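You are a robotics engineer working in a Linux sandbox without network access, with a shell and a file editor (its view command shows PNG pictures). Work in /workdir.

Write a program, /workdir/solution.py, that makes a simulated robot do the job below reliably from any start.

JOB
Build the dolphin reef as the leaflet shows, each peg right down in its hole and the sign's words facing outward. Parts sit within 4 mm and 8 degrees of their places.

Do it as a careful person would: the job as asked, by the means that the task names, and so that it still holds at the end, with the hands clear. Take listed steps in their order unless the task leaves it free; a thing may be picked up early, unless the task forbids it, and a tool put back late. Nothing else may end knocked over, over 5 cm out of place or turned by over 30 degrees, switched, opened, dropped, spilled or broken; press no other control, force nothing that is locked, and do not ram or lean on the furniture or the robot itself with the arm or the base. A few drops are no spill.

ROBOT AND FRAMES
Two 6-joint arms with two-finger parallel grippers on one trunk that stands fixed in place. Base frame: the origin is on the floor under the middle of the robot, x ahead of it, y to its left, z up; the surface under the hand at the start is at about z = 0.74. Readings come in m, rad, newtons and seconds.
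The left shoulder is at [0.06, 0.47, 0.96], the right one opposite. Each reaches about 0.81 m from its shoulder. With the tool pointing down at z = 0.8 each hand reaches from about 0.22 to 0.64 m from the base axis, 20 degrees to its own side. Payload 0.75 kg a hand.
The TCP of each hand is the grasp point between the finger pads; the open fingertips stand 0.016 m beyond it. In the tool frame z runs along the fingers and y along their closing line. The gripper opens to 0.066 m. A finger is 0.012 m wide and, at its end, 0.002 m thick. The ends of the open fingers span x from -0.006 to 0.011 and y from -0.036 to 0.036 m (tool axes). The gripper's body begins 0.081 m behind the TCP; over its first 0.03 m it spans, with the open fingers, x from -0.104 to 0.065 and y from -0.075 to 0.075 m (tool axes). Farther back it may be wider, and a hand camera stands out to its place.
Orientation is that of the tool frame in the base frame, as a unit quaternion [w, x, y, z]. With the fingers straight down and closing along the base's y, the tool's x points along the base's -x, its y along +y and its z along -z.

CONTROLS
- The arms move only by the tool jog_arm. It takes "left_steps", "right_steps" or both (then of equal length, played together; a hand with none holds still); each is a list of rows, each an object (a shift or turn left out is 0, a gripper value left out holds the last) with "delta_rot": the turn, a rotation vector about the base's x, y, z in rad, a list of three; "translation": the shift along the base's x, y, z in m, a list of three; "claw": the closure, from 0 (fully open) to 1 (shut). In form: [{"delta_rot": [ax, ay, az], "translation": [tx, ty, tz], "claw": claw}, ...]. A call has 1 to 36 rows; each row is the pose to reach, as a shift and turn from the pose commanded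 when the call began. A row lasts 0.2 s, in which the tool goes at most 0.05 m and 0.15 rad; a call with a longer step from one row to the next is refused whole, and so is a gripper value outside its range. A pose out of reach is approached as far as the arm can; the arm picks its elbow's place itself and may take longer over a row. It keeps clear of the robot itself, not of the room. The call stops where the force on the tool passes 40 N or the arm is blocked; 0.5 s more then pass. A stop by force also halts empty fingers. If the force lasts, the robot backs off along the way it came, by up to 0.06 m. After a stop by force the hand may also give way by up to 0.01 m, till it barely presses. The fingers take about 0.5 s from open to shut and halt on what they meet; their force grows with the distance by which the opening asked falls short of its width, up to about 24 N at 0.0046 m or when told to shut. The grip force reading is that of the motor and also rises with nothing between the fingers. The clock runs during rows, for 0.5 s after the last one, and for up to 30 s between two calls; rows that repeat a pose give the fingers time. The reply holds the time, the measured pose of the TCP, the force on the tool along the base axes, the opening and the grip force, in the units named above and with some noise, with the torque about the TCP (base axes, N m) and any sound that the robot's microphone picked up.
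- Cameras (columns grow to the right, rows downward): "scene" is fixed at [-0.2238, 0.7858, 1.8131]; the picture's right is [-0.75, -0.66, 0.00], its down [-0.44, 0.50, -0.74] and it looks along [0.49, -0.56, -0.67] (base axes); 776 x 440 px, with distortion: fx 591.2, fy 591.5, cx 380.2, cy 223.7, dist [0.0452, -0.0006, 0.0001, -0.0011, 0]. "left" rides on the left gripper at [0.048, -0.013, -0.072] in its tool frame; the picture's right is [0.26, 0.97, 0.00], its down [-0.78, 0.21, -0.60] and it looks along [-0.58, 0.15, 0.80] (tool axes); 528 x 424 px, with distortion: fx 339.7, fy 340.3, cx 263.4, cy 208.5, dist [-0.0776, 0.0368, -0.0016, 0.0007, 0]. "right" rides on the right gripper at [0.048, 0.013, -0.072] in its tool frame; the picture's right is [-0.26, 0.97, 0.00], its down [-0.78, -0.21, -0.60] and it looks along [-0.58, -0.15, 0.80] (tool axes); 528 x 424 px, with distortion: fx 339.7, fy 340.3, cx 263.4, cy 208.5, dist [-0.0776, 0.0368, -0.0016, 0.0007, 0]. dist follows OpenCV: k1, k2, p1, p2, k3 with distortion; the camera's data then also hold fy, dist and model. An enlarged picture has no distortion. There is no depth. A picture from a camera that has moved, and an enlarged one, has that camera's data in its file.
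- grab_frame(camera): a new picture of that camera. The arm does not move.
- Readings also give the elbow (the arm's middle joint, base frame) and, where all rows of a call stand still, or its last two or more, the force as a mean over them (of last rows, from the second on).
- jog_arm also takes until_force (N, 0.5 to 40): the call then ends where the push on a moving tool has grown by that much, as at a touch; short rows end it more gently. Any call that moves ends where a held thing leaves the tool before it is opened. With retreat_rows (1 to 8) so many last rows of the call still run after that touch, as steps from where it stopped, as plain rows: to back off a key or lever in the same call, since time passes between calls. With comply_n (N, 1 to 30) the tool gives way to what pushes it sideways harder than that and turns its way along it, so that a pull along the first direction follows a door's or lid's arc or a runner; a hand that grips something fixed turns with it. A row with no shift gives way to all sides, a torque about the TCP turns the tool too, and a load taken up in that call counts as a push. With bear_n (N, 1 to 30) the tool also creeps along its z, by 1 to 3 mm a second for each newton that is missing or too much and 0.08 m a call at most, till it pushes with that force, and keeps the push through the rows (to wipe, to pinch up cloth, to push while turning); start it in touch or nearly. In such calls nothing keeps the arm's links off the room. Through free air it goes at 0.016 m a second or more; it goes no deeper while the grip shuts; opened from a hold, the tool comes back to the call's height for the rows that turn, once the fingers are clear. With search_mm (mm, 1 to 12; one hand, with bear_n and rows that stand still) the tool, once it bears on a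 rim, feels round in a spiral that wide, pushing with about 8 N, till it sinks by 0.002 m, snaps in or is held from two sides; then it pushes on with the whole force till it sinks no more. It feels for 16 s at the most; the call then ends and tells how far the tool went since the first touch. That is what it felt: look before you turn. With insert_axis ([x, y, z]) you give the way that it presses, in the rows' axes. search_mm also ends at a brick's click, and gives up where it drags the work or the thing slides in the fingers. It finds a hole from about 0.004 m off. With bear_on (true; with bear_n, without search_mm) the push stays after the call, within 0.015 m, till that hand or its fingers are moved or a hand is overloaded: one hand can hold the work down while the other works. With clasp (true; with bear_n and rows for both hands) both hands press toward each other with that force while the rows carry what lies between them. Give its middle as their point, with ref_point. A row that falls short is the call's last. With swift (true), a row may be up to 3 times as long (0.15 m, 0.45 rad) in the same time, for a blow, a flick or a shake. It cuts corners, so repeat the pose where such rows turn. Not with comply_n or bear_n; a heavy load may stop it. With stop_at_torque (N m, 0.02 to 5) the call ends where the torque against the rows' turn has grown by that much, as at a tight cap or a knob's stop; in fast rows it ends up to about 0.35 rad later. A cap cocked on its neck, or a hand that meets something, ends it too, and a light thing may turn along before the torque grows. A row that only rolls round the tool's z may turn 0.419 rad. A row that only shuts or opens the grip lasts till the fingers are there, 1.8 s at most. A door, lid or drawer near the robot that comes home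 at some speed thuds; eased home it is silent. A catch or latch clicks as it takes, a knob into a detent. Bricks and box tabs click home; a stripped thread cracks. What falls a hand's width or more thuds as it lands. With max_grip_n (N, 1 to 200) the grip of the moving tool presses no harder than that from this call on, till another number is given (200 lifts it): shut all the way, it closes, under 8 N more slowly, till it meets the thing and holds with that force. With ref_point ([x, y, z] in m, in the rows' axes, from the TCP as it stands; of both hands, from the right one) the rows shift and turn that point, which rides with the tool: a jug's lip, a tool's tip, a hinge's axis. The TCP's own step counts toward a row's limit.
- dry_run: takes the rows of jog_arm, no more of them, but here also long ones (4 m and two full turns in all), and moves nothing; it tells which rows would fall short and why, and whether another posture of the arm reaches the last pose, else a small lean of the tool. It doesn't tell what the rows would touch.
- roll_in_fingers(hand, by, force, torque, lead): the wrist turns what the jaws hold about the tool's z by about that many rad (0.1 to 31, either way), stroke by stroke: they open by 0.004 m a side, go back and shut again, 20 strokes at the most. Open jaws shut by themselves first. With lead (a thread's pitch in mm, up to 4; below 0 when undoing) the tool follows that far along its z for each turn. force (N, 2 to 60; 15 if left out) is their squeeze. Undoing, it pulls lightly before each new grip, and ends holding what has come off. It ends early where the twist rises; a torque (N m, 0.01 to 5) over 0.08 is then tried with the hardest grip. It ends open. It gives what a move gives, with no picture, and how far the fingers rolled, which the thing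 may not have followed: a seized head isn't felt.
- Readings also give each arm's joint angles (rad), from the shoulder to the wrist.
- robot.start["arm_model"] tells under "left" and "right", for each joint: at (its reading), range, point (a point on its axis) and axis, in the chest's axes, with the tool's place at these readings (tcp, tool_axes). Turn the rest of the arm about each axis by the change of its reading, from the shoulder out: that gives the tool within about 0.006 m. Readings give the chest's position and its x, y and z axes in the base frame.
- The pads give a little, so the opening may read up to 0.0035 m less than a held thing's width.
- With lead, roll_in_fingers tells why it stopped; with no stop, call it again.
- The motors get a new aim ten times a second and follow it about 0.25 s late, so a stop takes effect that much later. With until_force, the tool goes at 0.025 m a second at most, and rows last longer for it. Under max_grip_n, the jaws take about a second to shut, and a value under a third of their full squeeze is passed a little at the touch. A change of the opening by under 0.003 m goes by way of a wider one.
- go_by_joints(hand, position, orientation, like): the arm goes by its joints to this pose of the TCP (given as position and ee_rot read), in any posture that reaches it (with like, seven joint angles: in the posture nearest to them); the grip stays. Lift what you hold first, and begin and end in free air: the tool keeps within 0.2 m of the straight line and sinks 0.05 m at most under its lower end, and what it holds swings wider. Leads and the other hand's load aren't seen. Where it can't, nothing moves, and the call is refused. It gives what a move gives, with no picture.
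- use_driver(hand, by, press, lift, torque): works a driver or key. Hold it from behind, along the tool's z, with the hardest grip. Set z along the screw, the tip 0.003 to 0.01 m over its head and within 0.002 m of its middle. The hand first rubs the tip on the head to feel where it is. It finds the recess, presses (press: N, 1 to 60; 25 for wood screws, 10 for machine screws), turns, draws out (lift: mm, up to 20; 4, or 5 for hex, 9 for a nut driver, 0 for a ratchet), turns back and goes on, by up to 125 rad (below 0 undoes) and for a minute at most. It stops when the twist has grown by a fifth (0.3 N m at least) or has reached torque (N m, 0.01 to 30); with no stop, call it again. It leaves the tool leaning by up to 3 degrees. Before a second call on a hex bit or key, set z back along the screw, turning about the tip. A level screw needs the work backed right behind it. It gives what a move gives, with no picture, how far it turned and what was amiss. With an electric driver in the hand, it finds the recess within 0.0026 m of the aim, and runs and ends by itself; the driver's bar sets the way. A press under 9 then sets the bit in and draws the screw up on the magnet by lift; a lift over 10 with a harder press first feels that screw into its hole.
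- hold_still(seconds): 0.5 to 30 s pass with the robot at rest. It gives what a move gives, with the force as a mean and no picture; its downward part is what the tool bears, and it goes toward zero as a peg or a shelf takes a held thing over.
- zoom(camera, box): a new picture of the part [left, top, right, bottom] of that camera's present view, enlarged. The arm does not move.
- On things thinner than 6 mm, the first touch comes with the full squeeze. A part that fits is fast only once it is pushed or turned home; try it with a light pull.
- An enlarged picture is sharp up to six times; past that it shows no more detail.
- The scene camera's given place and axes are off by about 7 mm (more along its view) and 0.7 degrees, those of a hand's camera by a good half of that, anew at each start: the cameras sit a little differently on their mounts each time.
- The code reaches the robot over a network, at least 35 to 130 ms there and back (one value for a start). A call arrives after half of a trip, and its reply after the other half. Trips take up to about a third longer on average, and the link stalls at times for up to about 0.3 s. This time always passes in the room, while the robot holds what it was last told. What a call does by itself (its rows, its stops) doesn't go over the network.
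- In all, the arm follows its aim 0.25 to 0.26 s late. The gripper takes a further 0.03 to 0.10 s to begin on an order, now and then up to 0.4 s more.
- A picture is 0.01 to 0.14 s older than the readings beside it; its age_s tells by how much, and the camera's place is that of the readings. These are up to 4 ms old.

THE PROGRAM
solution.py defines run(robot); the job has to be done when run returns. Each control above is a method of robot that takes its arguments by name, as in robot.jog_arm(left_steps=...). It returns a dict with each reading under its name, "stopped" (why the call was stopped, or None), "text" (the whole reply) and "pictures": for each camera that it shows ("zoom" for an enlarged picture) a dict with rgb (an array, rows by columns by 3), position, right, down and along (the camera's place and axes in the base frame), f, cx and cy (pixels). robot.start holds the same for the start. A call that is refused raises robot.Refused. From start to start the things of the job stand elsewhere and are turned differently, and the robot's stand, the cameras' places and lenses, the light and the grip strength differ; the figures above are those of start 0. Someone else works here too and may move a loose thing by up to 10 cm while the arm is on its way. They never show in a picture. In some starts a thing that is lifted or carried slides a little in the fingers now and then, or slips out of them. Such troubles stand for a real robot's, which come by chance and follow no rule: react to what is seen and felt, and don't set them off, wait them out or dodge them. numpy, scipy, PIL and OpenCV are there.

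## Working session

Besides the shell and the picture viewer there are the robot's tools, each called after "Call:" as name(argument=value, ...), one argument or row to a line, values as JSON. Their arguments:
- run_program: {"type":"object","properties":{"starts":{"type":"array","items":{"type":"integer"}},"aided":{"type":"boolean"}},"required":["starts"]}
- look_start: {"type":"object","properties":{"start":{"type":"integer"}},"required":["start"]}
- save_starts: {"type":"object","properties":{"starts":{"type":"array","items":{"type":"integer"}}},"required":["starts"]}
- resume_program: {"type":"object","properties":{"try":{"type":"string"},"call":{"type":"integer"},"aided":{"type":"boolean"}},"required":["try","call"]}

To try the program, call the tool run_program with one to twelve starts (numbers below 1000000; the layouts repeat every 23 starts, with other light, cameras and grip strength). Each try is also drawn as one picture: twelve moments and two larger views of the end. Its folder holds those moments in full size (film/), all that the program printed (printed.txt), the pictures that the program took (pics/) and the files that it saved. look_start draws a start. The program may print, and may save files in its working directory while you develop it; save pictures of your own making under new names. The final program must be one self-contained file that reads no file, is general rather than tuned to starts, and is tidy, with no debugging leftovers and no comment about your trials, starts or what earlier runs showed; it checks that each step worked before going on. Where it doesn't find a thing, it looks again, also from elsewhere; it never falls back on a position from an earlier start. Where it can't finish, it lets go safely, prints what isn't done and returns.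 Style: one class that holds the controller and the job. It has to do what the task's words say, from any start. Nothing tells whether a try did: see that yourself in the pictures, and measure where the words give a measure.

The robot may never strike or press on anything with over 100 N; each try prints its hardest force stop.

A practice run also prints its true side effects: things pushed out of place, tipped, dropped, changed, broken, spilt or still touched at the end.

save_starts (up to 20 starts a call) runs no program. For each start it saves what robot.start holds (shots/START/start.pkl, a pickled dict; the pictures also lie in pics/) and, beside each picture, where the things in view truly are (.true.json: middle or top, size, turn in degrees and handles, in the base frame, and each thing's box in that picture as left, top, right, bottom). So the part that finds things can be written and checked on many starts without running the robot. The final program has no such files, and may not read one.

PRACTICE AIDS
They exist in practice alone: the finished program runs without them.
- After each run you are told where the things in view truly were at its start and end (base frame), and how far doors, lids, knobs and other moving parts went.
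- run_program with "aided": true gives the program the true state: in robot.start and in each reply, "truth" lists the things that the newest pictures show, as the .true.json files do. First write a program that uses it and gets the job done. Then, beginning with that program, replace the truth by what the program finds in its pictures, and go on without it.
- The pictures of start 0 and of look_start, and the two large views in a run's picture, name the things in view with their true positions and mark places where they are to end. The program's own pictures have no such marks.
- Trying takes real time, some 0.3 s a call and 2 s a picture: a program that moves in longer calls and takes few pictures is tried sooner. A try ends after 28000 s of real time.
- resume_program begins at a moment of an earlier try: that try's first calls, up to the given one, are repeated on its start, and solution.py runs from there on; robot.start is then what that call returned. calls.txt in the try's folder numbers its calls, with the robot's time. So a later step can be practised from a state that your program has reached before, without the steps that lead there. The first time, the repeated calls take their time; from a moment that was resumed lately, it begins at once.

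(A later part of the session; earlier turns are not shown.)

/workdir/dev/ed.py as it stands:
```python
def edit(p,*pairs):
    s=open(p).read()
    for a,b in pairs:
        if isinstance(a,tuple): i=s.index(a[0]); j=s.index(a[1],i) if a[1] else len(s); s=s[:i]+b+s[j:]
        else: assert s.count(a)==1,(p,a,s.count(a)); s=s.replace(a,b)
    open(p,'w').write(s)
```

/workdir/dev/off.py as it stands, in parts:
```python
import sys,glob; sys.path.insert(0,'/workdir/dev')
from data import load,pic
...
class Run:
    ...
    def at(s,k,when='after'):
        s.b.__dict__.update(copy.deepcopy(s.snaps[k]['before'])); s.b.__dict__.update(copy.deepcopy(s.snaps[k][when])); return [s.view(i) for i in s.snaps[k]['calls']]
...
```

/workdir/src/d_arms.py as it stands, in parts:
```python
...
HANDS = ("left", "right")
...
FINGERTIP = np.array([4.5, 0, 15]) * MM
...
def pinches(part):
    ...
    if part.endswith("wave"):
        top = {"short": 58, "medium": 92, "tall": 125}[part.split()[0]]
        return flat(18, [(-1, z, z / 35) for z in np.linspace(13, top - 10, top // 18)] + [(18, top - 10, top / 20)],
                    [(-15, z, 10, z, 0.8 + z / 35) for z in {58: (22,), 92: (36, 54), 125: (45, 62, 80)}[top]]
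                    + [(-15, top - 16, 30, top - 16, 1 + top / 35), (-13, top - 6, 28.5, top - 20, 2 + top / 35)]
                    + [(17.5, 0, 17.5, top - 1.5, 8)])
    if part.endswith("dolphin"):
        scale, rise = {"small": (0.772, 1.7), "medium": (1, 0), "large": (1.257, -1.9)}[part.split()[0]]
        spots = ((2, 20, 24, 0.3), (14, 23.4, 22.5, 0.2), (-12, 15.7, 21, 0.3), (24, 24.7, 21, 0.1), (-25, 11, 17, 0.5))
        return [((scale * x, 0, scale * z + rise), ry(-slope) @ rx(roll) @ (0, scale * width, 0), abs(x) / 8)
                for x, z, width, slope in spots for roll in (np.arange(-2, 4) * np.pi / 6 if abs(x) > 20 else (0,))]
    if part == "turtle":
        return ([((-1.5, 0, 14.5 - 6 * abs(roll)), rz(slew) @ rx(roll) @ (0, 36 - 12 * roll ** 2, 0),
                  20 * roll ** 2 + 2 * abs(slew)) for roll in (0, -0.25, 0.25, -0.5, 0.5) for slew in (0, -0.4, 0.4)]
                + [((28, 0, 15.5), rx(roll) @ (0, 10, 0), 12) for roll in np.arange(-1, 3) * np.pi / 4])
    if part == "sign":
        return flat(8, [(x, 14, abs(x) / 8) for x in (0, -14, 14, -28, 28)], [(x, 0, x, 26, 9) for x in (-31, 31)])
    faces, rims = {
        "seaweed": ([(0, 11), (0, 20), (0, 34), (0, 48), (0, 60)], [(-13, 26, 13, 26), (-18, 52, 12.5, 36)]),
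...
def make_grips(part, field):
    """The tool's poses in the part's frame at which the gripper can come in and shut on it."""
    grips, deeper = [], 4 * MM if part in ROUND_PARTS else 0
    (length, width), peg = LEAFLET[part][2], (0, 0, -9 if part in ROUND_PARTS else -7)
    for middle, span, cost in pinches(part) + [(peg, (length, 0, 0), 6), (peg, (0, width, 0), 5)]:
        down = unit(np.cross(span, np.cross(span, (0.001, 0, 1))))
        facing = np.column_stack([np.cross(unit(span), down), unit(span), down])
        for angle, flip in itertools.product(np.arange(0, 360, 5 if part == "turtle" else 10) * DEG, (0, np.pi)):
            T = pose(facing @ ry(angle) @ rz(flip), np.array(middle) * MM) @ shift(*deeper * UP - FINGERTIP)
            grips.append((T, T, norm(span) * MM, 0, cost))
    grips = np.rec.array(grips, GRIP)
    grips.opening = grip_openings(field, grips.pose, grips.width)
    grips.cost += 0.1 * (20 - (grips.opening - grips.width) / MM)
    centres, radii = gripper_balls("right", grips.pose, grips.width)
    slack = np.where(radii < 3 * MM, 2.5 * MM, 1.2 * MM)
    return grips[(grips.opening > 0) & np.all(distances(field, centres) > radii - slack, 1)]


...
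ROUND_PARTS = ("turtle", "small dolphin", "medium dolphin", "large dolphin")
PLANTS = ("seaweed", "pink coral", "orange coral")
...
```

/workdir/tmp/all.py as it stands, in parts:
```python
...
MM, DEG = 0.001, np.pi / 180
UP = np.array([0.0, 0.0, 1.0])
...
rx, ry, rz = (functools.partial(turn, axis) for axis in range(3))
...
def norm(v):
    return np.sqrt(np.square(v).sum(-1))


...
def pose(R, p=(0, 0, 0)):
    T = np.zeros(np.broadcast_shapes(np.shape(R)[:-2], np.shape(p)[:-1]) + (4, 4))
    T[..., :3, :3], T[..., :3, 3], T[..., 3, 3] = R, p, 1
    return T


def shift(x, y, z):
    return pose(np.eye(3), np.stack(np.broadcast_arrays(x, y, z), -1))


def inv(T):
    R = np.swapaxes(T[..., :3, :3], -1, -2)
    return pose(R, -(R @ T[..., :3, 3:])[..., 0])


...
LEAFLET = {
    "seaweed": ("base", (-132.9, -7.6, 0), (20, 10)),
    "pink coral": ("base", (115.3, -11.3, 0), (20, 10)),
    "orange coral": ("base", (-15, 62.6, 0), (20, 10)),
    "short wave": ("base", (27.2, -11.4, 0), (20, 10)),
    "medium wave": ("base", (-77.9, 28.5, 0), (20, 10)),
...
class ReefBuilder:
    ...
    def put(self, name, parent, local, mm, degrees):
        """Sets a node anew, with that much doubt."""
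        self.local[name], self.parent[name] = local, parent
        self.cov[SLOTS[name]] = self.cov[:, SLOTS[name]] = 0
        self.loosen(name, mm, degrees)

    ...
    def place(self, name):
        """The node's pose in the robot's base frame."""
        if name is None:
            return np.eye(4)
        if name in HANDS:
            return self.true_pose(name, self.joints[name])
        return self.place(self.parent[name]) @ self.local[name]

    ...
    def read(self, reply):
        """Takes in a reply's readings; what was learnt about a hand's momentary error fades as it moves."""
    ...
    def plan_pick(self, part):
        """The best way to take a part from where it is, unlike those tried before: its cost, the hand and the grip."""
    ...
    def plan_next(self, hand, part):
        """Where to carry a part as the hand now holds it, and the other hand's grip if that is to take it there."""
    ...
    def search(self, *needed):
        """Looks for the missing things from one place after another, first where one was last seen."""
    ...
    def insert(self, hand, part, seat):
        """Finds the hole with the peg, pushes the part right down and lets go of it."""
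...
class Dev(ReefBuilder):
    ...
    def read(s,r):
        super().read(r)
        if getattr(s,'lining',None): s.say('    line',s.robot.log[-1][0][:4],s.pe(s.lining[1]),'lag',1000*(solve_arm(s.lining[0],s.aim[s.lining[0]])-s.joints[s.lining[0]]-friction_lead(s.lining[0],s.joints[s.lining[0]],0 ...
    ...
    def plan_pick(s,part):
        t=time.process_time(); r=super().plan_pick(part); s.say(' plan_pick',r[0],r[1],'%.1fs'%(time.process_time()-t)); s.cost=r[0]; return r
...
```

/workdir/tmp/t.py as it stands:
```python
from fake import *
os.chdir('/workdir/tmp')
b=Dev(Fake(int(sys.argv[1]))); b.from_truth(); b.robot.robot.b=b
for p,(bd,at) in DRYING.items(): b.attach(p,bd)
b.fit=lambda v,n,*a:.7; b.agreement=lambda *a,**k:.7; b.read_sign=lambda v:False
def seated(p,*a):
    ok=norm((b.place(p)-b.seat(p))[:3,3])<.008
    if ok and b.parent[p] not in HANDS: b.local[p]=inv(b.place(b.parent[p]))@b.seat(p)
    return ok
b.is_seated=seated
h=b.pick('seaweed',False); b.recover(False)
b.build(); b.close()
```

```bash
cd /workdir && cat > dev/gripstat.py <<'E'
import glob,re,numpy as np,collections,sys
G=collections.defaultdict(list)
for f in sorted(sum((glob.glob('/workdir/runs/%s*/dev.txt'%a) for a in sys.argv[1:]),[])):
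    cur=None
    for l in open(f).read().split('\n'):
        m=re.search(r'grasp (\w+) (.*) at \[(.*?)\] z \[(.*?)\] y \[(.*?)\]',l)
        if m: new=dict(part=m[2],at=np.array(m[3].split(),float),z=np.array(m[4].split(),float),y=np.array(m[5].split(),float),run=f[14:26],drop='',turn=0,pecks=0)
        m=re.search(r'closed ([\d.]+) of ([\d.]+) \[(.*)\]',l)
        if m: cur=new; cur['w']=float(m[1]); cur['miss']=m[3]; G[cur['part'],m[2],tuple(np.abs(cur['y']))].append(cur)
        if cur and 'left the tool' in l or 'slipped out' in l: cur['drop']=l[:6]
        m=re.search(r'(?<!line) hold \[(.*?)\]',l)
        if m and cur: cur['turn']=max(cur['turn'],np.linalg.norm(np.array(m[1].split(),float)[3:]))
        if cur and 'line_up' in l: cur['pecks']+=1
for k in sorted(G):
    g=G[k]; print(k[0].ljust(15),k[1],np.array(k[2]),'n',len(g),'turn>8:',sum(x['turn']>8 for x in g),'drops',sum(bool(x['drop']) for x in g))
    for x in g:
        if x['drop']: print('      ',x['run'],x['drop'],x['at'],x['z'],x['y'],x['w'],x['miss'],'pecks',x['pecks'])
E
./py dev/gripstat.py 01[5678] 02[134]; grep -n "DOLPHIN = dict" -A10 src/b_kit.py
```

```text
large dolphin   21.37 [0.4 0.5 0.8] n 1 turn>8: 0 drops 0
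large dolphin   26.40 [0.  0.9 0.5] n 30 turn>8: 0 drops 1
       024_start200 [506 8 [28.1  1.6 26.1] [-0.5  0.4 -0.8] [ 0.  -0.9 -0.5] 26.7 -1.1  0.  -0.4  0.   0.   0.  pecks 0
large dolphin   26.40 [0. 1. 0.] n 1 turn>8: 0 drops 0
large dolphin   30.17 [0. 1. 0.] n 23 turn>8: 0 drops 0
large dolphin   8.00 [1. 0. 0.] n 1 turn>8: 0 drops 0
medium dolphin  17.00 [0.2 0.9 0.4] n 1 turn>8: 0 drops 0
medium dolphin  21.00 [0.  0.9 0.5] n 37 turn>8: 2 drops 1
       024_start203 [449 7 [21.3  1.4 22. ] [-0.7  0.3 -0.7] [ 0.  -0.9 -0.5] 20.9 -0.2  0.  -1.4 -0.  -0.1 -0.  pecks 1
medium dolphin  21.00 [0. 1. 0.] n 10 turn>8: 0 drops 0
medium dolphin  21.00 [0.1 0.5 0.9] n 4 turn>8: 0 drops 1
       021_start176 [537 8 [23.4  3.4 22.7] [-0.1  0.8 -0.5] [ 0.1 -0.5 -0.9] 21.0  0.9  0.   0.2  0.   0.4 -0.  pecks 0
medium dolphin  22.50 [0. 1. 0.] n 1 turn>8: 0 drops 0
medium dolphin  24.00 [0. 1. 0.] n 4 turn>8: 0 drops 0
medium dolphin  8.00 [1. 0. 0.] n 1 turn>8: 1 drops 0
medium wave     18.00 [0. 1. 0.] n 28 turn>8: 2 drops 0
medium wave     18.00 [0.2 1.  0. ] n 2 turn>8: 1 drops 0
medium wave     18.00 [0.4 0.9 0. ] n 1 turn>8: 1 drops 0
medium wave     20.00 [1. 0. 0.] n 3 turn>8: 0 drops 0
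medium wave     25.00 [1. 0. 0.] n 9 turn>8: 0 drops 0
medium wave     43.80 [0.9 0.  0.3] n 11 turn>8: 0 drops 0
medium wave     45.00 [0.9 0.4 0. ] n 1 turn>8: 1 drops 0
medium wave     45.00 [1. 0. 0.] n 23 turn>8: 0 drops 0
medium wave     45.00 [1.  0.2 0. ] n 1 turn>8: 0 drops 0
orange coral    12.00 [0. 1. 0.] n 40 turn>8: 0 drops 0
orange coral    40.15 [0.7 0.  0.7] n 35 turn>8: 1 drops 1
       024_start199 [140 2 [12.1  0.  37. ] [-0.6  0.3 -0.7] [-0.7 -0.   0.7] 38.2 -0.6 -0.  -1.8  0.  -0.3 -0.  pecks 0
orange coral    50.70 [0.9 0.  0.4] n 24 turn>8: 2 drops 2
       018_start158 [105 2 [ 4.   0.  33.9] [-0.4  0.3 -0.9] [ 0.9  0.  -0.4] 49.2  0.4  0.  -1.3  0.   0.3  0.  pecks 0
       023_start192 [116 2 [-4.   0.  33.9] [ 0.4 -0.2 -0.9] [-0.9 -0.  -0.4] 48.3 -1.8  0.  -2.6  0.  -0.3 -0.  pecks 0
pink coral      12.00 [0. 1. 0.] n 108 turn>8: 1 drops 0
pink coral      12.00 [0.2 1.  0. ] n 1 turn>8: 0 drops 1
       015_start126 [103 2 [ 0.  0. 32.] [-0.8  0.2 -0.5] [-0.2 -1.  -0. ] 11.8 -1.6  0.   0.5  0.  -0.3  0.  pecks 0
pink coral      20.00 [1. 0. 0.] n 1 turn>8: 0 drops 0
seaweed         12.00 [0. 1. 0.] n 48 turn>8: 0 drops 0
seaweed         12.00 [0.2 1.  0. ] n 3 turn>8: 0 drops 0
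seaweed         26.00 [1. 0. 0.] n 3 turn>8: 2 drops 0
seaweed         34.44 [0.9 0.  0.5] n 2 turn>8: 0 drops 0
short wave      10.00 [0. 1. 0.] n 1 turn>8: 0 drops 0
short wave      18.00 [0. 1. 0.] n 73 turn>8: 1 drops 0
short wave      18.00 [0.2 1.  0. ] n 5 turn>8: 0 drops 0
short wave      20.00 [1. 0. 0.] n 1 turn>8: 0 drops 0
short wave      25.00 [1. 0. 0.] n 3 turn>8: 0 drops 0
short wave      43.80 [0.9 0.  0.3] n 9 turn>8: 0 drops 0
short wave      45.00 [1. 0. 0.] n 7 turn>8: 0 drops 0
short wave      45.00 [1.  0.2 0. ] n 2 turn>8: 0 drops 0
sign            8.00 [0. 1. 0.] n 54 turn>8: 0 drops 0
small dolphin   13.12 [0.2 0.9 0.4] n 1 turn>8: 0 drops 0
small dolphin   16.21 [0.  0.9 0.5] n 5 turn>8: 1 drops 0
small dolphin   18.53 [0. 1. 0.] n 48 turn>8: 0 drops 0
tall wave       18.00 [0. 1. 0.] n 57 turn>8: 0 drops 0
tall wave       20.00 [1. 0. 0.] n 3 turn>8: 0 drops 0
tall wave       25.00 [1. 0. 0.] n 29 turn>8: 0 drops 0
tall wave       43.80 [0.9 0.  0.3] n 3 turn>8: 0 drops 0
tall wave       45.00 [1. 0. 0.] n 7 turn>8: 0 drops 0
turtle          10.00 [0.  0.7 0.7] n 1 turn>8: 1 drops 0
turtle          10.00 [0. 1. 0.] n 1 turn>8: 0 drops 0
turtle          10.00 [0.2 1.  0. ] n 1 turn>8: 0 drops 0
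turtle          33.00 [0.5 0.7 0.5] n 1 turn>8: 1 drops 0
turtle          35.25 [0.4 0.9 0.2] n 2 turn>8: 1 drops 0
turtle          36.00 [0. 1. 0.] n 56 turn>8: 11 drops 0
turtle          36.00 [0.2 1.  0. ] n 1 turn>8: 1 drops 0
turtle          36.00 [0.4 0.9 0. ] n 4 turn>8: 0 drops 0
turtle          8.00 [0. 1. 0.] n 6 turn>8: 0 drops 0
turtle          8.00 [1. 0. 0.] n 4 turn>8: 0 drops 0
20:DOLPHIN = dict(
21-    collar=(6.1, 6),
22-    body=[(-55.1, 0, -8.2, 2.4, 0.4), (-43.3, 0, -0.8, 3.6, 4), (-37.1, 0, 3.4, 4.9, 5.6), (-25.7, 0, 10.4, 8.2, 9),
23-          (-16.4, 0, 14.3, 9.9, 10.6), (-5, 0, 18, 11.2, 12.6), (3.9, 0, 20.6, 12, 13), (12, 0, 23.2, 11.5, 12.1),
24-          (22.1, 0, 24.4, 10.3, 11.4), (28.6, 0, 25.4, 8.7, 9.7), (30.5, 0, 25.2, 7.7, 8.6),
25-          (37.9, 0, 24.9, 3.8, 3.1), (45.6, 0, 26.1, 1.5, 1.6)],
26-    fin=[(-4.7, 0, 29, 11.4, 2.9), (-12.7, 0, 36.3, 6.1, 1.9), (-18.5, 0, 38.8, 3.6, 1.5),
27-         (-22.2, 0, 39.7, 1.7, 1.2)],
28-    flipper=[(15.3, 7.9, 16.1, 6, 3.3), (10.5, 16.5, 10.6, 4.3, 1.9), (4, 23.9, 4.8, 0.5, 0.9)],
29-    fluke=[(-48.8, -0.5, -5.2, 6.2, 2.6), (-52.9, 8.3, -7.7, 4.4, 2.2), (-56.7, 13.8, -9.5, 2.4, 1.7),
30-           (-61.1, 18.5, -11.3, 0.6, 0.7)], chords=[(0.21, 0.36), (0.32, 0.39)])
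```

```bash
cd /workdir && cp -r src src_024 && cat > tmp/q.py <<'E'
import sys; sys.path.insert(0,'/workdir/dev')
from off import *
import collections
b=Run('024_start199').b
for p in ('seaweed','pink coral','orange coral','small dolphin','medium dolphin','large dolphin'):
    g=b.grips[p]; C=collections.defaultdict(list)
    for x in g:
        if abs(x.pose[1,1])<0.99 and x.width>0.0125: C[round(x.width*1000,1),round(abs(x.pose[2,1]),1)].append(round((x.opening-x.width)*1000))
    print(p,len(g),'; '.join('%s/%s %s'%(*k,dict(collections.Counter(v))) for k,v in sorted(C.items()) if k[1]<0.8 or p in PLANTS))
E
./py tmp/q.py; cat > tmp/e.py <<'E'
import sys; sys.path.insert(0,'/workdir/dev')
from ed import edit
edit('/workdir/src/d_arms.py',
('''    grips, deeper = [], 4 * MM if part in ROUND_PARTS else 0
    (length, width), peg = LEAFLET[part][2], (0, 0, -9 if part in ROUND_PARTS else -7)
''','''    grips, (length, width), peg = [], LEAFLET[part][2], (0, 0, -9 if part in ROUND_PARTS else -7)
'''),
('''        for angle, flip in itertools.product(np.arange(0, 360, 5 if part == "turtle" else 10) * DEG, (0, np.pi)):
            T = pose(facing @ ry(angle) @ rz(flip), np.array(middle) * MM) @ shift(*deeper * UP - FINGERTIP)
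''','''        # On a round body, or on the round ends of a plant's branches, the fingertips reach past the widest place.
        by_branches = part in PLANTS and middle is not peg and not span[1]
        deeper = np.array((4, 4, 4) if part in ROUND_PARTS else (4, 0, 4) if by_branches else (0, 0, 0))
        for angle, flip in itertools.product(np.arange(0, 360, 5 if part == "turtle" else 10) * DEG, (0, np.pi)):
            R = facing @ ry(angle) @ rz(flip)
            T = pose(R, (middle + deeper * R[:, 2]) * MM) @ shift(*-FINGERTIP)
'''),
('''        spots = ((2, 20, 24, 0.3), (14, 23.4, 22.5, 0.2), (-12, 15.7, 21, 0.3), (24, 24.7, 21, 0.1), (-25, 11, 17, 0.5))
''','''        spots = ((-25, 11, 17, 0.5), (-12, 15.7, 21, 0.3), (2, 20, 24, 0.3), (14, 23.4, 22.5, 0.2),
                 (19, 24.1, 22, 0.13), (24, 24.7, 21, 0.1))
'''),
('''if abs(x) > 20 else (0,))]''','''if abs(x) > 15 else (0,))]'''))
E
./py tmp/e.py; echo; ./py tmp/q.py; sed -n 128,148p src/d_arms.py
```

```text
seaweed 620 20.0/0.0 {20: 48}; 26.0/0.0 {20: 56}; 34.4/0.5 {20: 84}
pink coral 656 20.0/0.0 {20: 48}; 39.7/0.6 {20: 104}; 50.0/0.0 {16: 72}
orange coral 784 20.0/0.0 {20: 48}; 40.1/0.7 {20: 104}; 50.7/0.4 {15: 48, 12: 4, 5: 4}; 61.0/0.0 {5: 72}
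small dolphin 634 13.1/0.4 {20: 64, 12: 2}; 16.2/0.5 {20: 86}
medium dolphin 735 17.0/0.4 {20: 74}; 21.0/0.5 {20: 93}
large dolphin 718 21.4/0.4 {20: 54}; 26.4/0.5 {20: 99}

seaweed 595 20.0/0.0 {20: 48}; 26.0/0.0 {20: 60}; 34.4/0.5 {20: 55}
pink coral 656 20.0/0.0 {20: 48}; 39.7/0.6 {20: 104}; 50.0/0.0 {16: 72}
orange coral 730 20.0/0.0 {20: 48}; 40.1/0.7 {20: 104}; 50.7/0.4 {5: 2}; 61.0/0.0 {5: 72}
small dolphin 791 13.1/0.4 {20: 64, 12: 2}; 16.2/0.5 {20: 86}
medium dolphin 889 17.0/0.4 {20: 74}; 21.0/0.5 {20: 93}
large dolphin 874 21.4/0.4 {20: 54}; 26.4/0.5 {20: 99}


# ---------------------------------------------------------------- grips

# The tool's pose in the part's frame before the fingers shut and after, the part's width there, and the opening.
GRIP = np.dtype([("pose", float, (4, 4)), ("hold", float, (4, 4)), ("width", float), ("opening", float),
                 ("cost", float)])


def pinches(part):
    """Where the fingertips may pinch a part, in mm: the middle, the span between them, the cost of holding it so."""
    def flat(thickness, faces, rims):
        return ([((x, 0, z), (0, thickness, 0), cost) for x, z, cost in faces]
                + [(((a + x) / 2, 0, (b + z) / 2), (x - a, 0, z - b), cost) for a, b, x, z, cost in rims])

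    if part.endswith("wave"):
        top = {"short": 58, "medium": 92, "tall": 125}[part.split()[0]]
        return flat(18, [(-1, z, z / 35) for z in np.linspace(13, top - 10, top // 18)] + [(18, top - 10, top / 20)],
                    [(-15, z, 10, z, 0.8 + z / 35) for z in {58: (22,), 92: (36, 54), 125: (45, 62, 80)}[top]]
                    + [(-15, top - 16, 30, top - 16, 1 + top / 35), (-13, top - 6, 28.5, top - 20, 2 + top / 35)]
                    + [(17.5, 0, 17.5, top - 1.5, 8)])
```

```bash
cd /workdir && cat > tmp/e.py <<'E'
import sys; sys.path.insert(0,'/workdir/dev')
from ed import edit
edit('/workdir/src/d_arms.py',
('''        return [((scale * x, 0, scale * z + rise), ry(-slope) @ rx(roll) @ (0, scale * width, 0), abs(x) / 8)
                for x, z, width, slope in spots for roll in (np.arange(-2, 4) * np.pi / 6 if abs(x) > 15 else (0,))]''',
'''        return [((scale * x, 0, scale * z + rise), ry(-slope) @ rx(roll * DEG) @ (0, scale * width, 0), abs(x) / 8)
                for x, z, width, slope in spots for roll in (range(-60, 91, 30) if abs(x) > 20 else (0, -15, 15))]'''))
E
./py tmp/e.py; ./py tmp/q.py | tail -3
cat > dev/replan.py <<'E'
from off import *
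parts=sys.argv[1].split(',')
for d in sorted(sum((glob.glob('/workdir/runs/'+a) for a in sys.argv[2:]),[])):
    R=Run(os.path.basename(d)); b=R.b; S=R.snaps; out=[]
    for part in parts:
        k=next(k for k,s in enumerate(S) if s['before']['parent'].get(part) in HANDS)
        R.at(k-1); b.bench=b.place('base'); c,h,g=b.plan_pick(part)
        if h is None: out.append('NONE'); continue
        t='%.1f %s w%.1f r%.1f'%(c,h[0],g.width*1000,abs(g.pose[2,1]))
        b.grip[h]=g; b.put(part,h,inv(g.hold),0,0); _,g=b.plan_next(h,part)
        if g is not None: t+=' > w%.1f r%.1f'%(g.width*1000,abs(g.pose[2,1]))
        out.append(t.ljust(32))
    print(d[-3:],*out,sep=' | ',flush=True)
E
P="orange coral,small dolphin,medium dolphin,large dolphin"; (./py dev/replan.py "$P" '023*' > tmp/o1.txt 2>&1 &); ./py dev/replan.py "$P" '024*' > tmp/o2.txt 2>&1; cat tmp/o1.txt tmp/o2.txt
```

```text
small dolphin 867 13.1/0.4 {20: 64, 12: 2}; 16.2/0.2 {20: 74, 12: 8}; 16.2/0.5 {20: 86}; 17.0/0.3 {20: 92}; 17.4/0.3 {20: 6}
medium dolphin 963 17.0/0.4 {20: 74}; 21.0/0.2 {20: 86}; 21.0/0.5 {20: 93}; 22.0/0.3 {20: 82}; 24.0/0.2 {5: 8}
large dolphin 987 21.4/0.4 {20: 54}; 26.4/0.2 {20: 84}; 26.4/0.5 {20: 99}; 27.7/0.3 {20: 86}; 30.2/0.2 {5: 34, 12: 16}
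185 | 12.3 l w12.0 r0.0 > w40.1 r0.7   | 1.0 r w18.5 r0.0                 | 5.9 r w21.0 r0.5                 | 3.2 r w27.7 r0.3                
186 | 11.3 l w12.0 r0.0 > w40.1 r0.7   | 1.0 r w18.5 r0.0                 | 3.8 r w22.0 r0.3                 | 1.3 r w30.2 r0.0                
188 | 9.6 l w12.0 r0.0 > w12.0 r0.0    | 0.9 r w18.5 r0.0                 | 1.0 r w24.0 r0.0                 | 2.3 r w26.4 r0.2                
190 | 10.2 l w40.1 r0.7                | 0.8 r w18.5 r0.0                 | 6.3 r w21.0 r0.5                 | 1.4 r w30.2 r0.0                
191 | 11.9 l w12.0 r0.0 > w40.1 r0.7   | 1.6 r w18.5 r0.0                 | 7.0 r w21.0 r0.5                 | 2.7 r w26.4 r0.2                
192 | 13.9 l w12.0 r0.0 > w40.1 r0.7   | 3.2 r w17.0 r0.3                 | 9.4 r w22.0 r0.0 > w21.0 r0.2    | 4.8 r w26.4 r0.5                
193 | 11.4 l w12.0 r0.0 > w40.1 r0.7   | 1.4 r w18.5 r0.0                 | 3.3 r w22.0 r0.3                 | 3.2 r w27.7 r0.3                
194 | 11.2 l w12.0 r0.0 > w40.1 r0.7   | 0.9 r w18.5 r0.0                 | 3.4 r w22.0 r0.3                 | 1.0 r w30.2 r0.0                
195 | 11.4 l w12.0 r0.0 > w40.1 r0.7   | 0.7 r w18.5 r0.0                 | 3.7 r w22.0 r0.3                 | 0.3 r w30.2 r0.0                
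196 | 11.9 l w12.0 r0.0 > w40.1 r0.7   | 2.8 r w17.0 r0.3                 | 3.2 r w22.0 r0.3                 | 4.2 r w26.4 r0.5                
184 | 11.2 l w12.0 r0.0 > w40.1 r0.7   | 0.9 r w18.5 r0.0                 | 3.7 r w22.0 r0.3                 | 1.1 r w30.2 r0.0                
189 | 11.2 l w12.0 r0.0 > w40.1 r0.7   | 0.6 r w18.5 r0.0                 | 3.4 r w22.0 r0.3                 | 0.3 r w30.2 r0.0                
197 | 10.1 l w40.1 r0.7                | 1.6 r w18.5 r0.0                 | 6.0 r w21.0 r0.5                 | 3.4 r w27.7 r0.3                
199 | 11.2 l w12.0 r0.0 > w40.1 r0.7   | 0.9 r w18.5 r0.0                 | 5.0 r w22.0 r0.3                 | 1.3 r w30.2 r0.0                
200 | 11.2 l w12.0 r0.0 > w40.1 r0.7   | 1.7 r w18.5 r0.0                 | 3.7 r w22.0 r0.3                 | 15.0 r w8.0 r0.0 > w21.4 r0.8   
201 | 11.2 l w12.0 r0.0 > w40.1 r0.7   | 2.8 r w17.0 r0.3                 | 3.5 r w22.0 r0.3                 | 4.1 r w26.4 r0.5                
202 | 11.8 l w12.0 r0.0 > w40.1 r0.7   | 1.2 r w18.5 r0.0                 | 3.2 r w22.0 r0.3                 | 4.1 r w26.4 r0.5                
203 | 11.0 l w40.1 r0.7                | 0.8 r w18.5 r0.0                 | 6.8 r w21.0 r0.5                 | 2.7 r w27.7 r0.3                
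204 | 11.3 l w12.0 r0.0 > w40.1 r0.7   | 0.8 r w18.5 r0.0                 | 3.4 r w22.0 r0.3                 | 2.6 r w30.2 r0.2                
205 | 11.2 l w12.0 r0.0 > w40.1 r0.7   | 0.9 r w18.5 r0.0                 | 3.1 r w22.0 r0.3                 | 2.5 r w26.4 r0.2                
206 | 9.0 l w40.1 r0.7                 | 3.0 r w17.0 r0.3                 | 5.0 r w21.0 r0.5                 | 4.3 r w26.4 r0.5                
```

```bash
cd /workdir && awk 'length>120' src/*.py; ./mk go && ./py tmp/t.py 4 2>&1 | tail -3
```

```text
2180 solution.py
The dolphin reef is built.
sea 3 l p1 52s | pincor 8 lr p1 69s | oracor 10 lr p1 63s | showav 9 lr p1 68s | medwav 5 r p1 55s | talwav 2 r p1 53s | sig 0 r p1 49s | tur 1 r p1 55s | smadol 1 r p1 45s | meddol 1 r p1 48s | lardol 2 r p1 36s
real 41 s, cpu 41 s
```

Call:
run_program(
  starts=[208,210,213,215,219,220,227,229],
)

```text
start 208: the program ran to its end; ended at 842 s after 483 calls; force stops 0; side effects: none; picture: runs/025_start208/film.png
truly, at the start (base frame, m): orange coral middle [0.455, 0.363, 0.779], turned -94.0 degrees; pink coral middle [0.449, 0.263, 0.774], turned -94.0 degrees; green seaweed middle [0.364, 0.279, 0.781], turned -57.0 degrees; tall wave middle [0.365, 0.058, 0.809], turned -71.0 degrees; medium wave middle [0.714, 0.302, 0.792], turned -110.0 degrees; short wave middle [0.669, 0.187, 0.775], turned 172.0 degrees; pegged turtle middle [0.304, -0.399, 0.759], turned -50.0 degrees; title sign middle [0.501, -0.25, 0.766], turned -95.0 degrees; large leaping dolphin middle [0.67, -0.314, 0.804], turned -95.0 degrees; medium leaping dolphin middle [0.59, -0.256, 0.802], turned -95.0 degrees; small leaping dolphin middle [0.579, -0.385, 0.798], turned -95.0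 degrees; reef base middle [0.548, -0.008, 0.761], turned -90.0 degrees; drying board middle [0.537, 0.308, 0.75], turned -94.0 degrees; drying board middle [0.58, -0.316, 0.764], turned -95.0 degrees
truly, at the end (base frame, m): orange coral middle [0.611, 0.007, 0.801], turned -90.0 degrees; pink coral middle [0.537, -0.123, 0.796], turned -90.0 degrees; green seaweed middle [0.541, 0.125, 0.81], turned 90.0 degrees; tall wave middle [0.604, -0.073, 0.838], turned -90.0 degrees; medium wave middle [0.577, 0.07, 0.822], turned -90.0 degrees; short wave middle [0.537, -0.035, 0.804], turned -91.0 degrees; pegged turtle middle [0.499, 0.056, 0.788], turned -90.0 degrees; title sign middle [0.479, -0.045, 0.788], turned -90.0 degrees; large leaping dolphin middle [0.604, -0.063, 0.923], turned -91.0 degrees; medium leaping dolphin middle [0.577, 0.078, 0.888], turned -90.0 degrees; small leaping dolphin middle [0.537, -0.028, 0.85], turned -92.0 degrees; drying board middle [0.537, 0.308, 0.75], turned -94.0 degrees; drying board middle [0.582, -0.315, 0.764], turned -95.0 degrees
The dolphin reef is built.
sea 1 l p1 54s | pincor 8 lr p1 82s | oracor 12 lr p1 80s | showav 15 lrl p1 109s | medwav 4 l p1 56s | talwav 2 r p1 62s | sig 0 r p1 53s | tur 5 rlr p1 124s | smadol 1 r p1 42s | meddol 6 r p1 52s | lardol 3 r p1 38s
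real 1189 s, cpu 147 s

start 210: the program ran to its end; ended at 1087 s after 578 calls; force stops 0; side effects: none; picture: runs/025_start210/film.png
truly, at the start (base frame, m): orange coral middle [0.434, 0.335, 0.779], turned -89.0 degrees; pink coral middle [0.435, 0.235, 0.774], turned -89.0 degrees; green seaweed middle [0.582, 0.457, 0.781], turned 136.0 degrees; tall wave middle [0.628, 0.481, 0.78], turned 91.0 degrees; medium wave middle [0.669, 0.191, 0.792], turned 0.0 degrees; short wave middle [0.689, 0.298, 0.775], turned 122.0 degrees; pegged turtle middle [0.717, -0.271, 0.759], turned -108.0 degrees; title sign middle [0.437, -0.316, 0.766], turned -81.0 degrees; large leaping dolphin middle [0.617, -0.337, 0.804], turned -81.0 degrees; medium leaping dolphin middle [0.526, -0.3, 0.802], turned -81.0 degrees; small leaping dolphin middle [0.545, -0.429, 0.798], turned -81.0 degrees; drying board middle [0.519, 0.286, 0.75], turned -89.0 degrees; drying board middle [0.53, -0.36, 0.764], turned -81.0 degrees; reef base middle [0.548, -0.008, 0.761], turned -90.0 degrees
truly, at the end (base frame, m): orange coral middle [0.611, 0.007, 0.801], turned 91.0 degrees; pink coral middle [0.537, -0.123, 0.796], turned -90.0 degrees; green seaweed middle [0.541, 0.125, 0.81], turned 90.0 degrees; tall wave middle [0.604, -0.073, 0.838], turned -91.0 degrees; medium wave middle [0.577, 0.07, 0.822], turned -91.0 degrees; short wave middle [0.537, -0.035, 0.804], turned -90.0 degrees; pegged turtle middle [0.499, 0.056, 0.788], turned -87.0 degrees; title sign middle [0.479, -0.045, 0.788], turned -90.0 degrees; large leaping dolphin middle [0.605, -0.063, 0.923], turned -92.0 degrees; medium leaping dolphin middle [0.578, 0.078, 0.888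], turned -91.0 degrees; small leaping dolphin middle [0.537, -0.028, 0.85], turned -90.0 degrees; hammer snout middle [0.459, 0.534, 0.747], turned -84.0 degrees; drying board middle [0.532, -0.36, 0.764], turned -81.0 degrees; hinge pin middle [0.578, 0.544, 0.761], turned -90.0 degrees; hinge pin middle [0.578, 0.588, 0.761], turned -90.0 degrees; drying board middle [0.519, 0.286, 0.75], turned -89.0 degrees
[149] Trouble: the orange coral cannot be pushed home as it is held.
The dolphin reef is built.
sea 1 l p1 51s | pincor 8 lr p1 89s | oracor 13 lr p2 88s | oracor 0 lr p2 122s | showav 12 lr p1 106s | medwav 2 l p1 56s | talwav 9 lr p1 86s | sig 0 r p2 74s | tur 27 rlr p1 168s | smadol 3 r p1 46s | meddol 6 r p2 74s | lardol 3 r p1 44s
real 1544 s, cpu 181 s

start 213: the program ran to its end; ended at 902 s after 490 calls; force stops 0; side effects: none; picture: runs/025_start213/film.png
truly, at the start (base frame, m): orange coral middle [0.454, 0.35, 0.779], turned -90.0 degrees; pink coral middle [0.454, 0.25, 0.774], turned -90.0 degrees; green seaweed middle [0.548, 0.433, 0.781], turned -76.0 degrees; tall wave middle [0.745, 0.257, 0.809], turned 33.0 degrees; medium wave middle [0.709, 0.431, 0.792], turned 58.0 degrees; short wave middle [0.729, 0.324, 0.775], turned -11.0 degrees; pegged turtle middle [0.443, -0.498, 0.759], turned -92.0 degrees; title sign middle [0.43, -0.263, 0.766], turned -84.0 degrees; large leaping dolphin middle [0.609, -0.293, 0.804], turned -84.0 degrees; medium leaping dolphin middle [0.519, -0.252, 0.802], turned -84.0 degrees; small leaping dolphin middle [0.532, -0.381, 0.798], turned -84.0 degrees; drying board middle [0.52, -0.312, 0.764], turned -84.0 degrees; side fin middle [0.464, 0.702, 0.748], turned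 -90.0 degrees; side fin middle [0.459, 0.617, 0.748], turned -90.0 degrees; hammer snout middle [0.459, 0.534, 0.747], turned -84.0 degrees; reef base middle [0.548, -0.008, 0.761], turned -90.0 degrees
truly, at the end (base frame, m): orange coral middle [0.611, 0.007, 0.801], turned 89.0 degrees; pink coral middle [0.537, -0.123, 0.796], turned 90.0 degrees; green seaweed middle [0.541, 0.125, 0.81], turned -91.0 degrees; tall wave middle [0.604, -0.073, 0.838], turned -90.0 degrees; medium wave middle [0.577, 0.07, 0.822], turned -91.0 degrees; short wave middle [0.537, -0.035, 0.804], turned -89.0 degrees; pegged turtle middle [0.499, 0.056, 0.788], turned -90.0 degrees; title sign middle [0.479, -0.045, 0.788], turned -90.0 degrees; large leaping dolphin middle [0.604, -0.063, 0.923], turned -92.0 degrees; medium leaping dolphin middle [0.578, 0.078, 0.888], turned -91.0 degrees; small leaping dolphin middle [0.537, -0.029, 0.85], turned -89.0 degrees; hammer snout middle [0.459, 0.534, 0.747], turned -84.0 degrees; side fin middle [0.459, 0.617, 0.748], turned -90.0 degrees; drying board middle [0.521, -0.311, 0.764], turned -84.0 degrees; hinge pin middle [0.578, 0.544, 0.761], turned -90.0 degrees; hinge pin middle [0.578, 0.588, 0.761], turned -90.0 degrees
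The dolphin reef is built.
sea 1 l p1 58s | pincor 8 lr p1 91s | oracor 10 l p1 62s | showav 6 l p1 69s | medwav 3 l p2 75s | talwav 11 lr p1 89s | sig 1 r p1 55s | tur 16 rlr p1 137s | smadol 1 r p1 49s | meddol 6 rl p1 82s | lardol 1 r p1 62s
real 1208 s, cpu 146 s

start 215: the program ran to its end; ended at 966 s after 541 calls; force stops 0; side effects: none; picture: runs/025_start215/film.png
truly, at the start (base frame, m): orange coral middle [0.504, 0.3, 0.779], turned -90.0 degrees; pink coral middle [0.504, 0.2, 0.774], turned -90.0 degrees; green seaweed middle [0.41, 0.101, 0.781], turned -179.0 degrees; tall wave middle [0.773, 0.356, 0.809], turned -47.0 degrees; medium wave middle [0.754, 0.29, 0.792], turned 6.0 degrees; short wave middle [0.338, 0.335, 0.775], turned -122.0 degrees; pegged turtle middle [0.39, -0.305, 0.759], turned -134.0 degrees; title sign middle [0.519, -0.356, 0.766], turned -81.0 degrees; large leaping dolphin middle [0.699, -0.375, 0.804], turned -81.0 degrees; medium leaping dolphin middle [0.607, -0.34, 0.802], turned -81.0 degrees; small leaping dolphin middle [0.628, -0.468, 0.798], turned -81.0 degrees; drying board middle [0.612, -0.4, 0.764], turned -81.0 degrees; drying board middle [0.589, 0.25, 0.75], turned -90.0 degrees; reef base middle [0.598, -0.058, 0.761], turned -90.0 degrees
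truly, at the end (base frame, m): orange coral middle [0.661, -0.043, 0.801], turned -90.0 degrees; pink coral middle [0.587, -0.173, 0.796], turned -90.0 degrees; green seaweed middle [0.591, 0.075, 0.81], turned 90.0 degrees; tall wave middle [0.654, -0.123, 0.838], turned -90.0 degrees; medium wave middle [0.627, 0.02, 0.822], turned -90.0 degrees; short wave middle [0.587, -0.085, 0.804], turned -90.0 degrees; pegged turtle middle [0.549, 0.006, 0.788], turned -90.0 degrees; title sign middle [0.529, -0.095, 0.788], turned -90.0 degrees; large leaping dolphin middle [0.654, -0.113, 0.923], turned -90.0 degrees; medium leaping dolphin middle [0.628, 0.028, 0.888], turned -92.0 degrees; small leaping dolphin middle [0.587, -0.079, 0.85], turned -91.0 degrees; hammer snout middle [0.509, 0.484, 0.747], turned -84.0 degrees; side fin middle [0.509, 0.567, 0.748], turned -90.0 degrees; hinge pin middle [0.628, 0.494, 0.761], turned -90.0 degrees; side fin middle [0.514, 0.652, 0.748], turned -90.0 degrees; hinge pin middle [0.628, 0.538, 0.761], turned -90.0 degrees
[413] Trouble: the right arm cannot reach that far.
The dolphin reef is built.
sea 2 l p1 61s | pincor 8 lr p1 82s | oracor 14 lr p1 76s | showav 9 lr p1 86s | medwav 14 lr p2 106s | talwav 11 lr p1 93s | sig 0 r p1 55s | tur 9 rlr p1 125s | smadol 3 r p0 38s | smadol 0 l p2 74s | meddol 7 r p1 61s | lardol 5 r p1 42s
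real 1343 s, cpu 135 s

start 219: the program ran to its end; ended at 1140 s after 633 calls; force stops 0; side effects: none; picture: runs/025_start219/film.png
truly, at the start (base frame, m): orange coral middle [0.443, 0.279, 0.779], turned -86.0 degrees; pink coral middle [0.45, 0.179, 0.774], turned -86.0 degrees; green seaweed middle [0.507, 0.412, 0.781], turned 76.0 degrees; tall wave middle [0.409, 0.411, 0.809], turned -37.0 degrees; medium wave middle [0.702, 0.33, 0.792], turned 101.0 degrees; short wave middle [0.677, 0.156, 0.775], turned -72.0 degrees; pegged turtle middle [0.478, -0.504, 0.759], turned 112.0 degrees; title sign middle [0.525, -0.371, 0.766], turned -83.0 degrees; large leaping dolphin middle [0.705, -0.399, 0.804], turned -83.0 degrees; medium leaping dolphin middle [0.615, -0.359, 0.802], turned -83.0 degrees; small leaping dolphin middle [0.629, -0.488, 0.798], turned -83.0 degrees; reef base middle [0.548, -0.058, 0.761], turned -90.0 degrees; drying board middle [0.616, -0.419, 0.764], turned -83.0 degrees; drying board middle [0.532, 0.236, 0.75], turned -86.0 degrees
truly, at the end (base frame, m): orange coral middle [0.611, -0.043, 0.801], turned 90.0 degrees; pink coral middle [0.537, -0.174, 0.796], turned -89.0 degrees; tall wave middle [0.604, -0.123, 0.838], turned -90.0 degrees; medium wave middle [0.577, 0.02, 0.822], turned -90.0 degrees; short wave middle [0.537, -0.085, 0.804], turned -90.0 degrees; pegged turtle middle [0.499, 0.006, 0.788], turned -91.0 degrees; title sign middle [0.479, -0.095, 0.788], turned -90.0 degrees; large leaping dolphin middle [0.604, -0.113, 0.923], turned -89.0 degrees; medium leaping dolphin middle [0.578, 0.028, 0.888], turned -91.0 degrees; small leaping dolphin middle [0.537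, -0.078, 0.85], turned -90.0 degrees; hammer snout middle [0.459, 0.484, 0.747], turned -84.0 degrees; side fin middle [0.459, 0.567, 0.748], turned -90.0 degrees; hinge pin middle [0.578, 0.494, 0.761], turned -90.0 degrees; hinge pin middle [0.578, 0.538, 0.761], turned -90.0 degrees; hinge pin middle [0.578, 0.582, 0.761], turned -90.0 degrees; side fin middle [0.464, 0.652, 0.748], turned -90.0 degrees
[457] Trouble: the turtle cannot be pushed home as it is held.
The dolphin reef is built.
sea 1 l p2 101s | pincor 8 lr p1 82s | oracor 11 lr p1 80s | showav 11 lr p2 122s | medwav 12 lr p1 111s | talwav 8 lr p1 98s | sig 0 r p1 55s | tur 3 r p2 91s | tur 0 lr p2 126s | smadol 3 r p1 62s | meddol 3 r p1 51s | lardol 4 r p1 42s
real 1553 s, cpu 173 s

start 220: the program ran to its end; ended at 955 s after 491 calls; force stops 0; side effects: none; picture: runs/025_start220/film.png
truly, at the start (base frame, m): orange coral middle [0.437, 0.333, 0.779], turned -87.0 degrees; pink coral middle [0.442, 0.232, 0.774], turned -87.0 degrees; green seaweed middle [0.686, 0.24, 0.781], turned 157.0 degrees; tall wave middle [0.578, 0.459, 0.809], turned -48.0 degrees; medium wave middle [0.45, 0.446, 0.792], turned 148.0 degrees; short wave middle [0.391, 0.125, 0.775], turned -104.0 degrees; pegged turtle middle [0.278, -0.021, 0.759], turned 70.0 degrees; title sign middle [0.415, -0.346, 0.766], turned -62.0 degrees; large leaping dolphin middle [0.592, -0.305, 0.804], turned -62.0 degrees; medium leaping dolphin middle [0.494, -0.302, 0.802], turned -62.0 degrees; small leaping dolphin middle [0.555, -0.416, 0.798], turned -62.0 degrees; reef base middle [0.548, -0.008, 0.761], turned -90.0 degrees; drying board middle [0.518, -0.357, 0.764], turned -62.0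 degrees; drying board middle [0.524, 0.287, 0.75], turned -87.0 degrees
truly, at the end (base frame, m): orange coral middle [0.611, 0.007, 0.801], turned 89.0 degrees; pink coral middle [0.537, -0.123, 0.796], turned -90.0 degrees; green seaweed middle [0.541, 0.125, 0.81], turned 90.0 degrees; tall wave middle [0.604, -0.073, 0.838], turned -90.0 degrees; medium wave middle [0.577, 0.07, 0.822], turned -90.0 degrees; short wave middle [0.537, -0.035, 0.804], turned -90.0 degrees; pegged turtle middle [0.499, 0.056, 0.788], turned -90.0 degrees; title sign middle [0.479, -0.045, 0.788], turned -90.0 degrees; large leaping dolphin middle [0.604, -0.063, 0.923], turned -91.0 degrees; medium leaping dolphin middle [0.578, 0.078, 0.888], turned -90.0 degrees; small leaping dolphin middle [0.538, -0.028, 0.85], turned -91.0 degrees; hammer snout middle [0.459, 0.534, 0.747], turned -84.0 degrees; drying board middle [0.518, -0.356, 0.764], turned -61.0 degrees; side fin middle [0.459, 0.617, 0.748], turned -90.0 degrees; hinge pin middle [0.578, 0.544, 0.761], turned -90.0 degrees; drying board middle [0.523, 0.287, 0.75], turned -87.0 degrees
The dolphin reef is built.
sea 1 l p1 61s | pincor 8 lr p1 90s | oracor 10 lrl p2 159s | showav 1 r p1 80s | medwav 4 l p1 85s | talwav 8 lr p1 95s | sig 0 r p2 62s | tur 3 l p1 78s | smadol 2 r p1 68s | meddol 6 r p1 55s | lardol 3 r p1 49s
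real 1319 s, cpu 162 s

start 227: the program ran to its end; ended at 923 s after 518 calls; force stops 0; side effects: none; picture: runs/025_start227/film.png
truly, at the start (base frame, m): orange coral middle [0.457, 0.285, 0.779], turned -89.0 degrees; pink coral middle [0.458, 0.185, 0.774], turned -89.0 degrees; green seaweed middle [0.642, 0.409, 0.781], turned -146.0 degrees; tall wave middle [0.745, 0.356, 0.809], turned -101.0 degrees; medium wave middle [0.733, 0.23, 0.792], turned 10.0 degrees; short wave middle [0.363, 0.347, 0.775], turned -56.0 degrees; pegged turtle middle [0.412, -0.41, 0.755], turned 134.0 degrees; title sign middle [0.483, -0.302, 0.766], turned -93.0 degrees; large leaping dolphin middle [0.655, -0.36, 0.804], turned -93.0 degrees; medium leaping dolphin middle [0.573, -0.305, 0.802], turned -93.0 degrees; small leaping dolphin middle [0.565, -0.435, 0.798], turned -93.0 degrees; reef base middle [0.548, -0.058, 0.761], turned -90.0 degrees; drying board middle [0.565, -0.365, 0.764], turned -93.0 degrees; drying board middle [0.543, 0.236, 0.75], turned -89.0 degrees
truly, at the end (base frame, m): orange coral middle [0.611, -0.043, 0.801], turned 91.0 degrees; pink coral middle [0.537, -0.173, 0.796], turned -90.0 degrees; green seaweed middle [0.541, 0.075, 0.81], turned 90.0 degrees; tall wave middle [0.604, -0.123, 0.838], turned -90.0 degrees; medium wave middle [0.577, 0.02, 0.822], turned -91.0 degrees; short wave middle [0.537, -0.085, 0.804], turned -90.0 degrees; pegged turtle middle [0.499, 0.006, 0.788], turned -90.0 degrees; title sign middle [0.479, -0.095, 0.788], turned -90.0 degrees; large leaping dolphin middle [0.604, -0.113, 0.923], turned -89.0 degrees; medium leaping dolphin middle [0.577, 0.028,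 0.888], turned -91.0 degrees; small leaping dolphin middle [0.538, -0.078, 0.85], turned -91.0 degrees; hammer snout middle [0.459, 0.484, 0.747], turned -84.0 degrees; side fin middle [0.459, 0.567, 0.748], turned -90.0 degrees; hinge pin middle [0.578, 0.494, 0.761], turned -90.0 degrees; hinge pin middle [0.578, 0.538, 0.761], turned -90.0 degrees; drying board middle [0.568, -0.364, 0.764], turned -93.0 degrees
The dolphin reef is built.
sea 1 l p1 59s | pincor 8 lr p1 91s | oracor 12 lr p1 82s | showav 10 lr p1 85s | medwav 7 l p3 99s | talwav 11 lr p1 93s | sig 0 r p1 51s | tur 15 rlr p1 149s | smadol 1 r p1 50s | meddol 3 r p1 54s | lardol 2 r p1 41s
real 1262 s, cpu 148 s

start 229: the program ran to its end; ended at 998 s after 538 calls; force stops 1, the hardest at 40 N; side effects: none; picture: runs/025_start229/film.png
truly, at the start (base frame, m): orange coral middle [0.463, 0.364, 0.779], turned -91.0 degrees; pink coral middle [0.462, 0.264, 0.774], turned -91.0 degrees; green seaweed middle [0.716, 0.282, 0.781], turned -89.0 degrees; tall wave middle [0.279, 0.397, 0.809], turned 71.0 degrees; medium wave middle [0.383, 0.096, 0.792], turned -119.0 degrees; short wave middle [0.735, 0.351, 0.775], turned -129.0 degrees; pegged turtle middle [0.351, -0.131, 0.759], turned 106.0 degrees; title sign middle [0.501, -0.328, 0.766], turned -76.0 degrees; large leaping dolphin middle [0.683, -0.332, 0.804], turned -76.0 degrees; medium leaping dolphin middle [0.588, -0.304, 0.802], turned -76.0 degrees; small leaping dolphin middle [0.62, -0.43, 0.798], turned -76.0 degrees; reef base middle [0.548, -0.008, 0.761], turned -90.0 degrees; drying board middle [0.547, 0.313, 0.75], turned -91.0 degrees; drying board middle [0.598, -0.363, 0.764],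 turned -76.0 degrees
truly, at the end (base frame, m): orange coral middle [0.611, 0.007, 0.801], turned 89.0 degrees; pink coral middle [0.537, -0.123, 0.796], turned 90.0 degrees; green seaweed middle [0.541, 0.125, 0.81], turned -90.0 degrees; tall wave middle [0.604, -0.073, 0.838], turned -90.0 degrees; medium wave middle [0.577, 0.07, 0.822], turned -90.0 degrees; short wave middle [0.537, -0.035, 0.804], turned -90.0 degrees; title sign middle [0.479, -0.045, 0.788], turned -90.0 degrees; large leaping dolphin middle [0.604, -0.062, 0.923], turned -90.0 degrees; medium leaping dolphin middle [0.577, 0.078, 0.888], turned -91.0 degrees; small leaping dolphin middle [0.537, -0.028, 0.85], turned -90.0 degrees; hammer snout middle [0.459, 0.535, 0.747], turned -84.0 degrees; side fin middle [0.459, 0.617, 0.748], turned -90.0 degrees; hinge pin middle [0.578, 0.544, 0.761], turned -90.0 degrees; hinge pin middle [0.578, 0.588, 0.761], turned -90.0 degrees; drying board middle [0.547, 0.313, 0.75], turned -91.0 degrees; hinge pin middle [0.578, 0.632, 0.761], turned -90.0 degrees
[184] Trouble: the left arm was stopped: stopped in row 4 (left hand): the force on the tool passed its limit at 40 N (the readings are from after the stop); the commanded pose is now the measured one.
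The dolphin reef is built.
sea 7 l p3 88s | pincor 8 lr p2 104s | oracor 9 l p3 62s | oracor 0  p1 26s | showav 5 l p1 60s | medwav 15 lrl p1 153s | talwav 10 lr p1 108s | sig 0 r p1 59s | tur 4 r p1 69s | smadol 3 r p1 62s | meddol 5 r p1 54s | lardol 4 r p1 58s
real 1328 s, cpu 155 s
```

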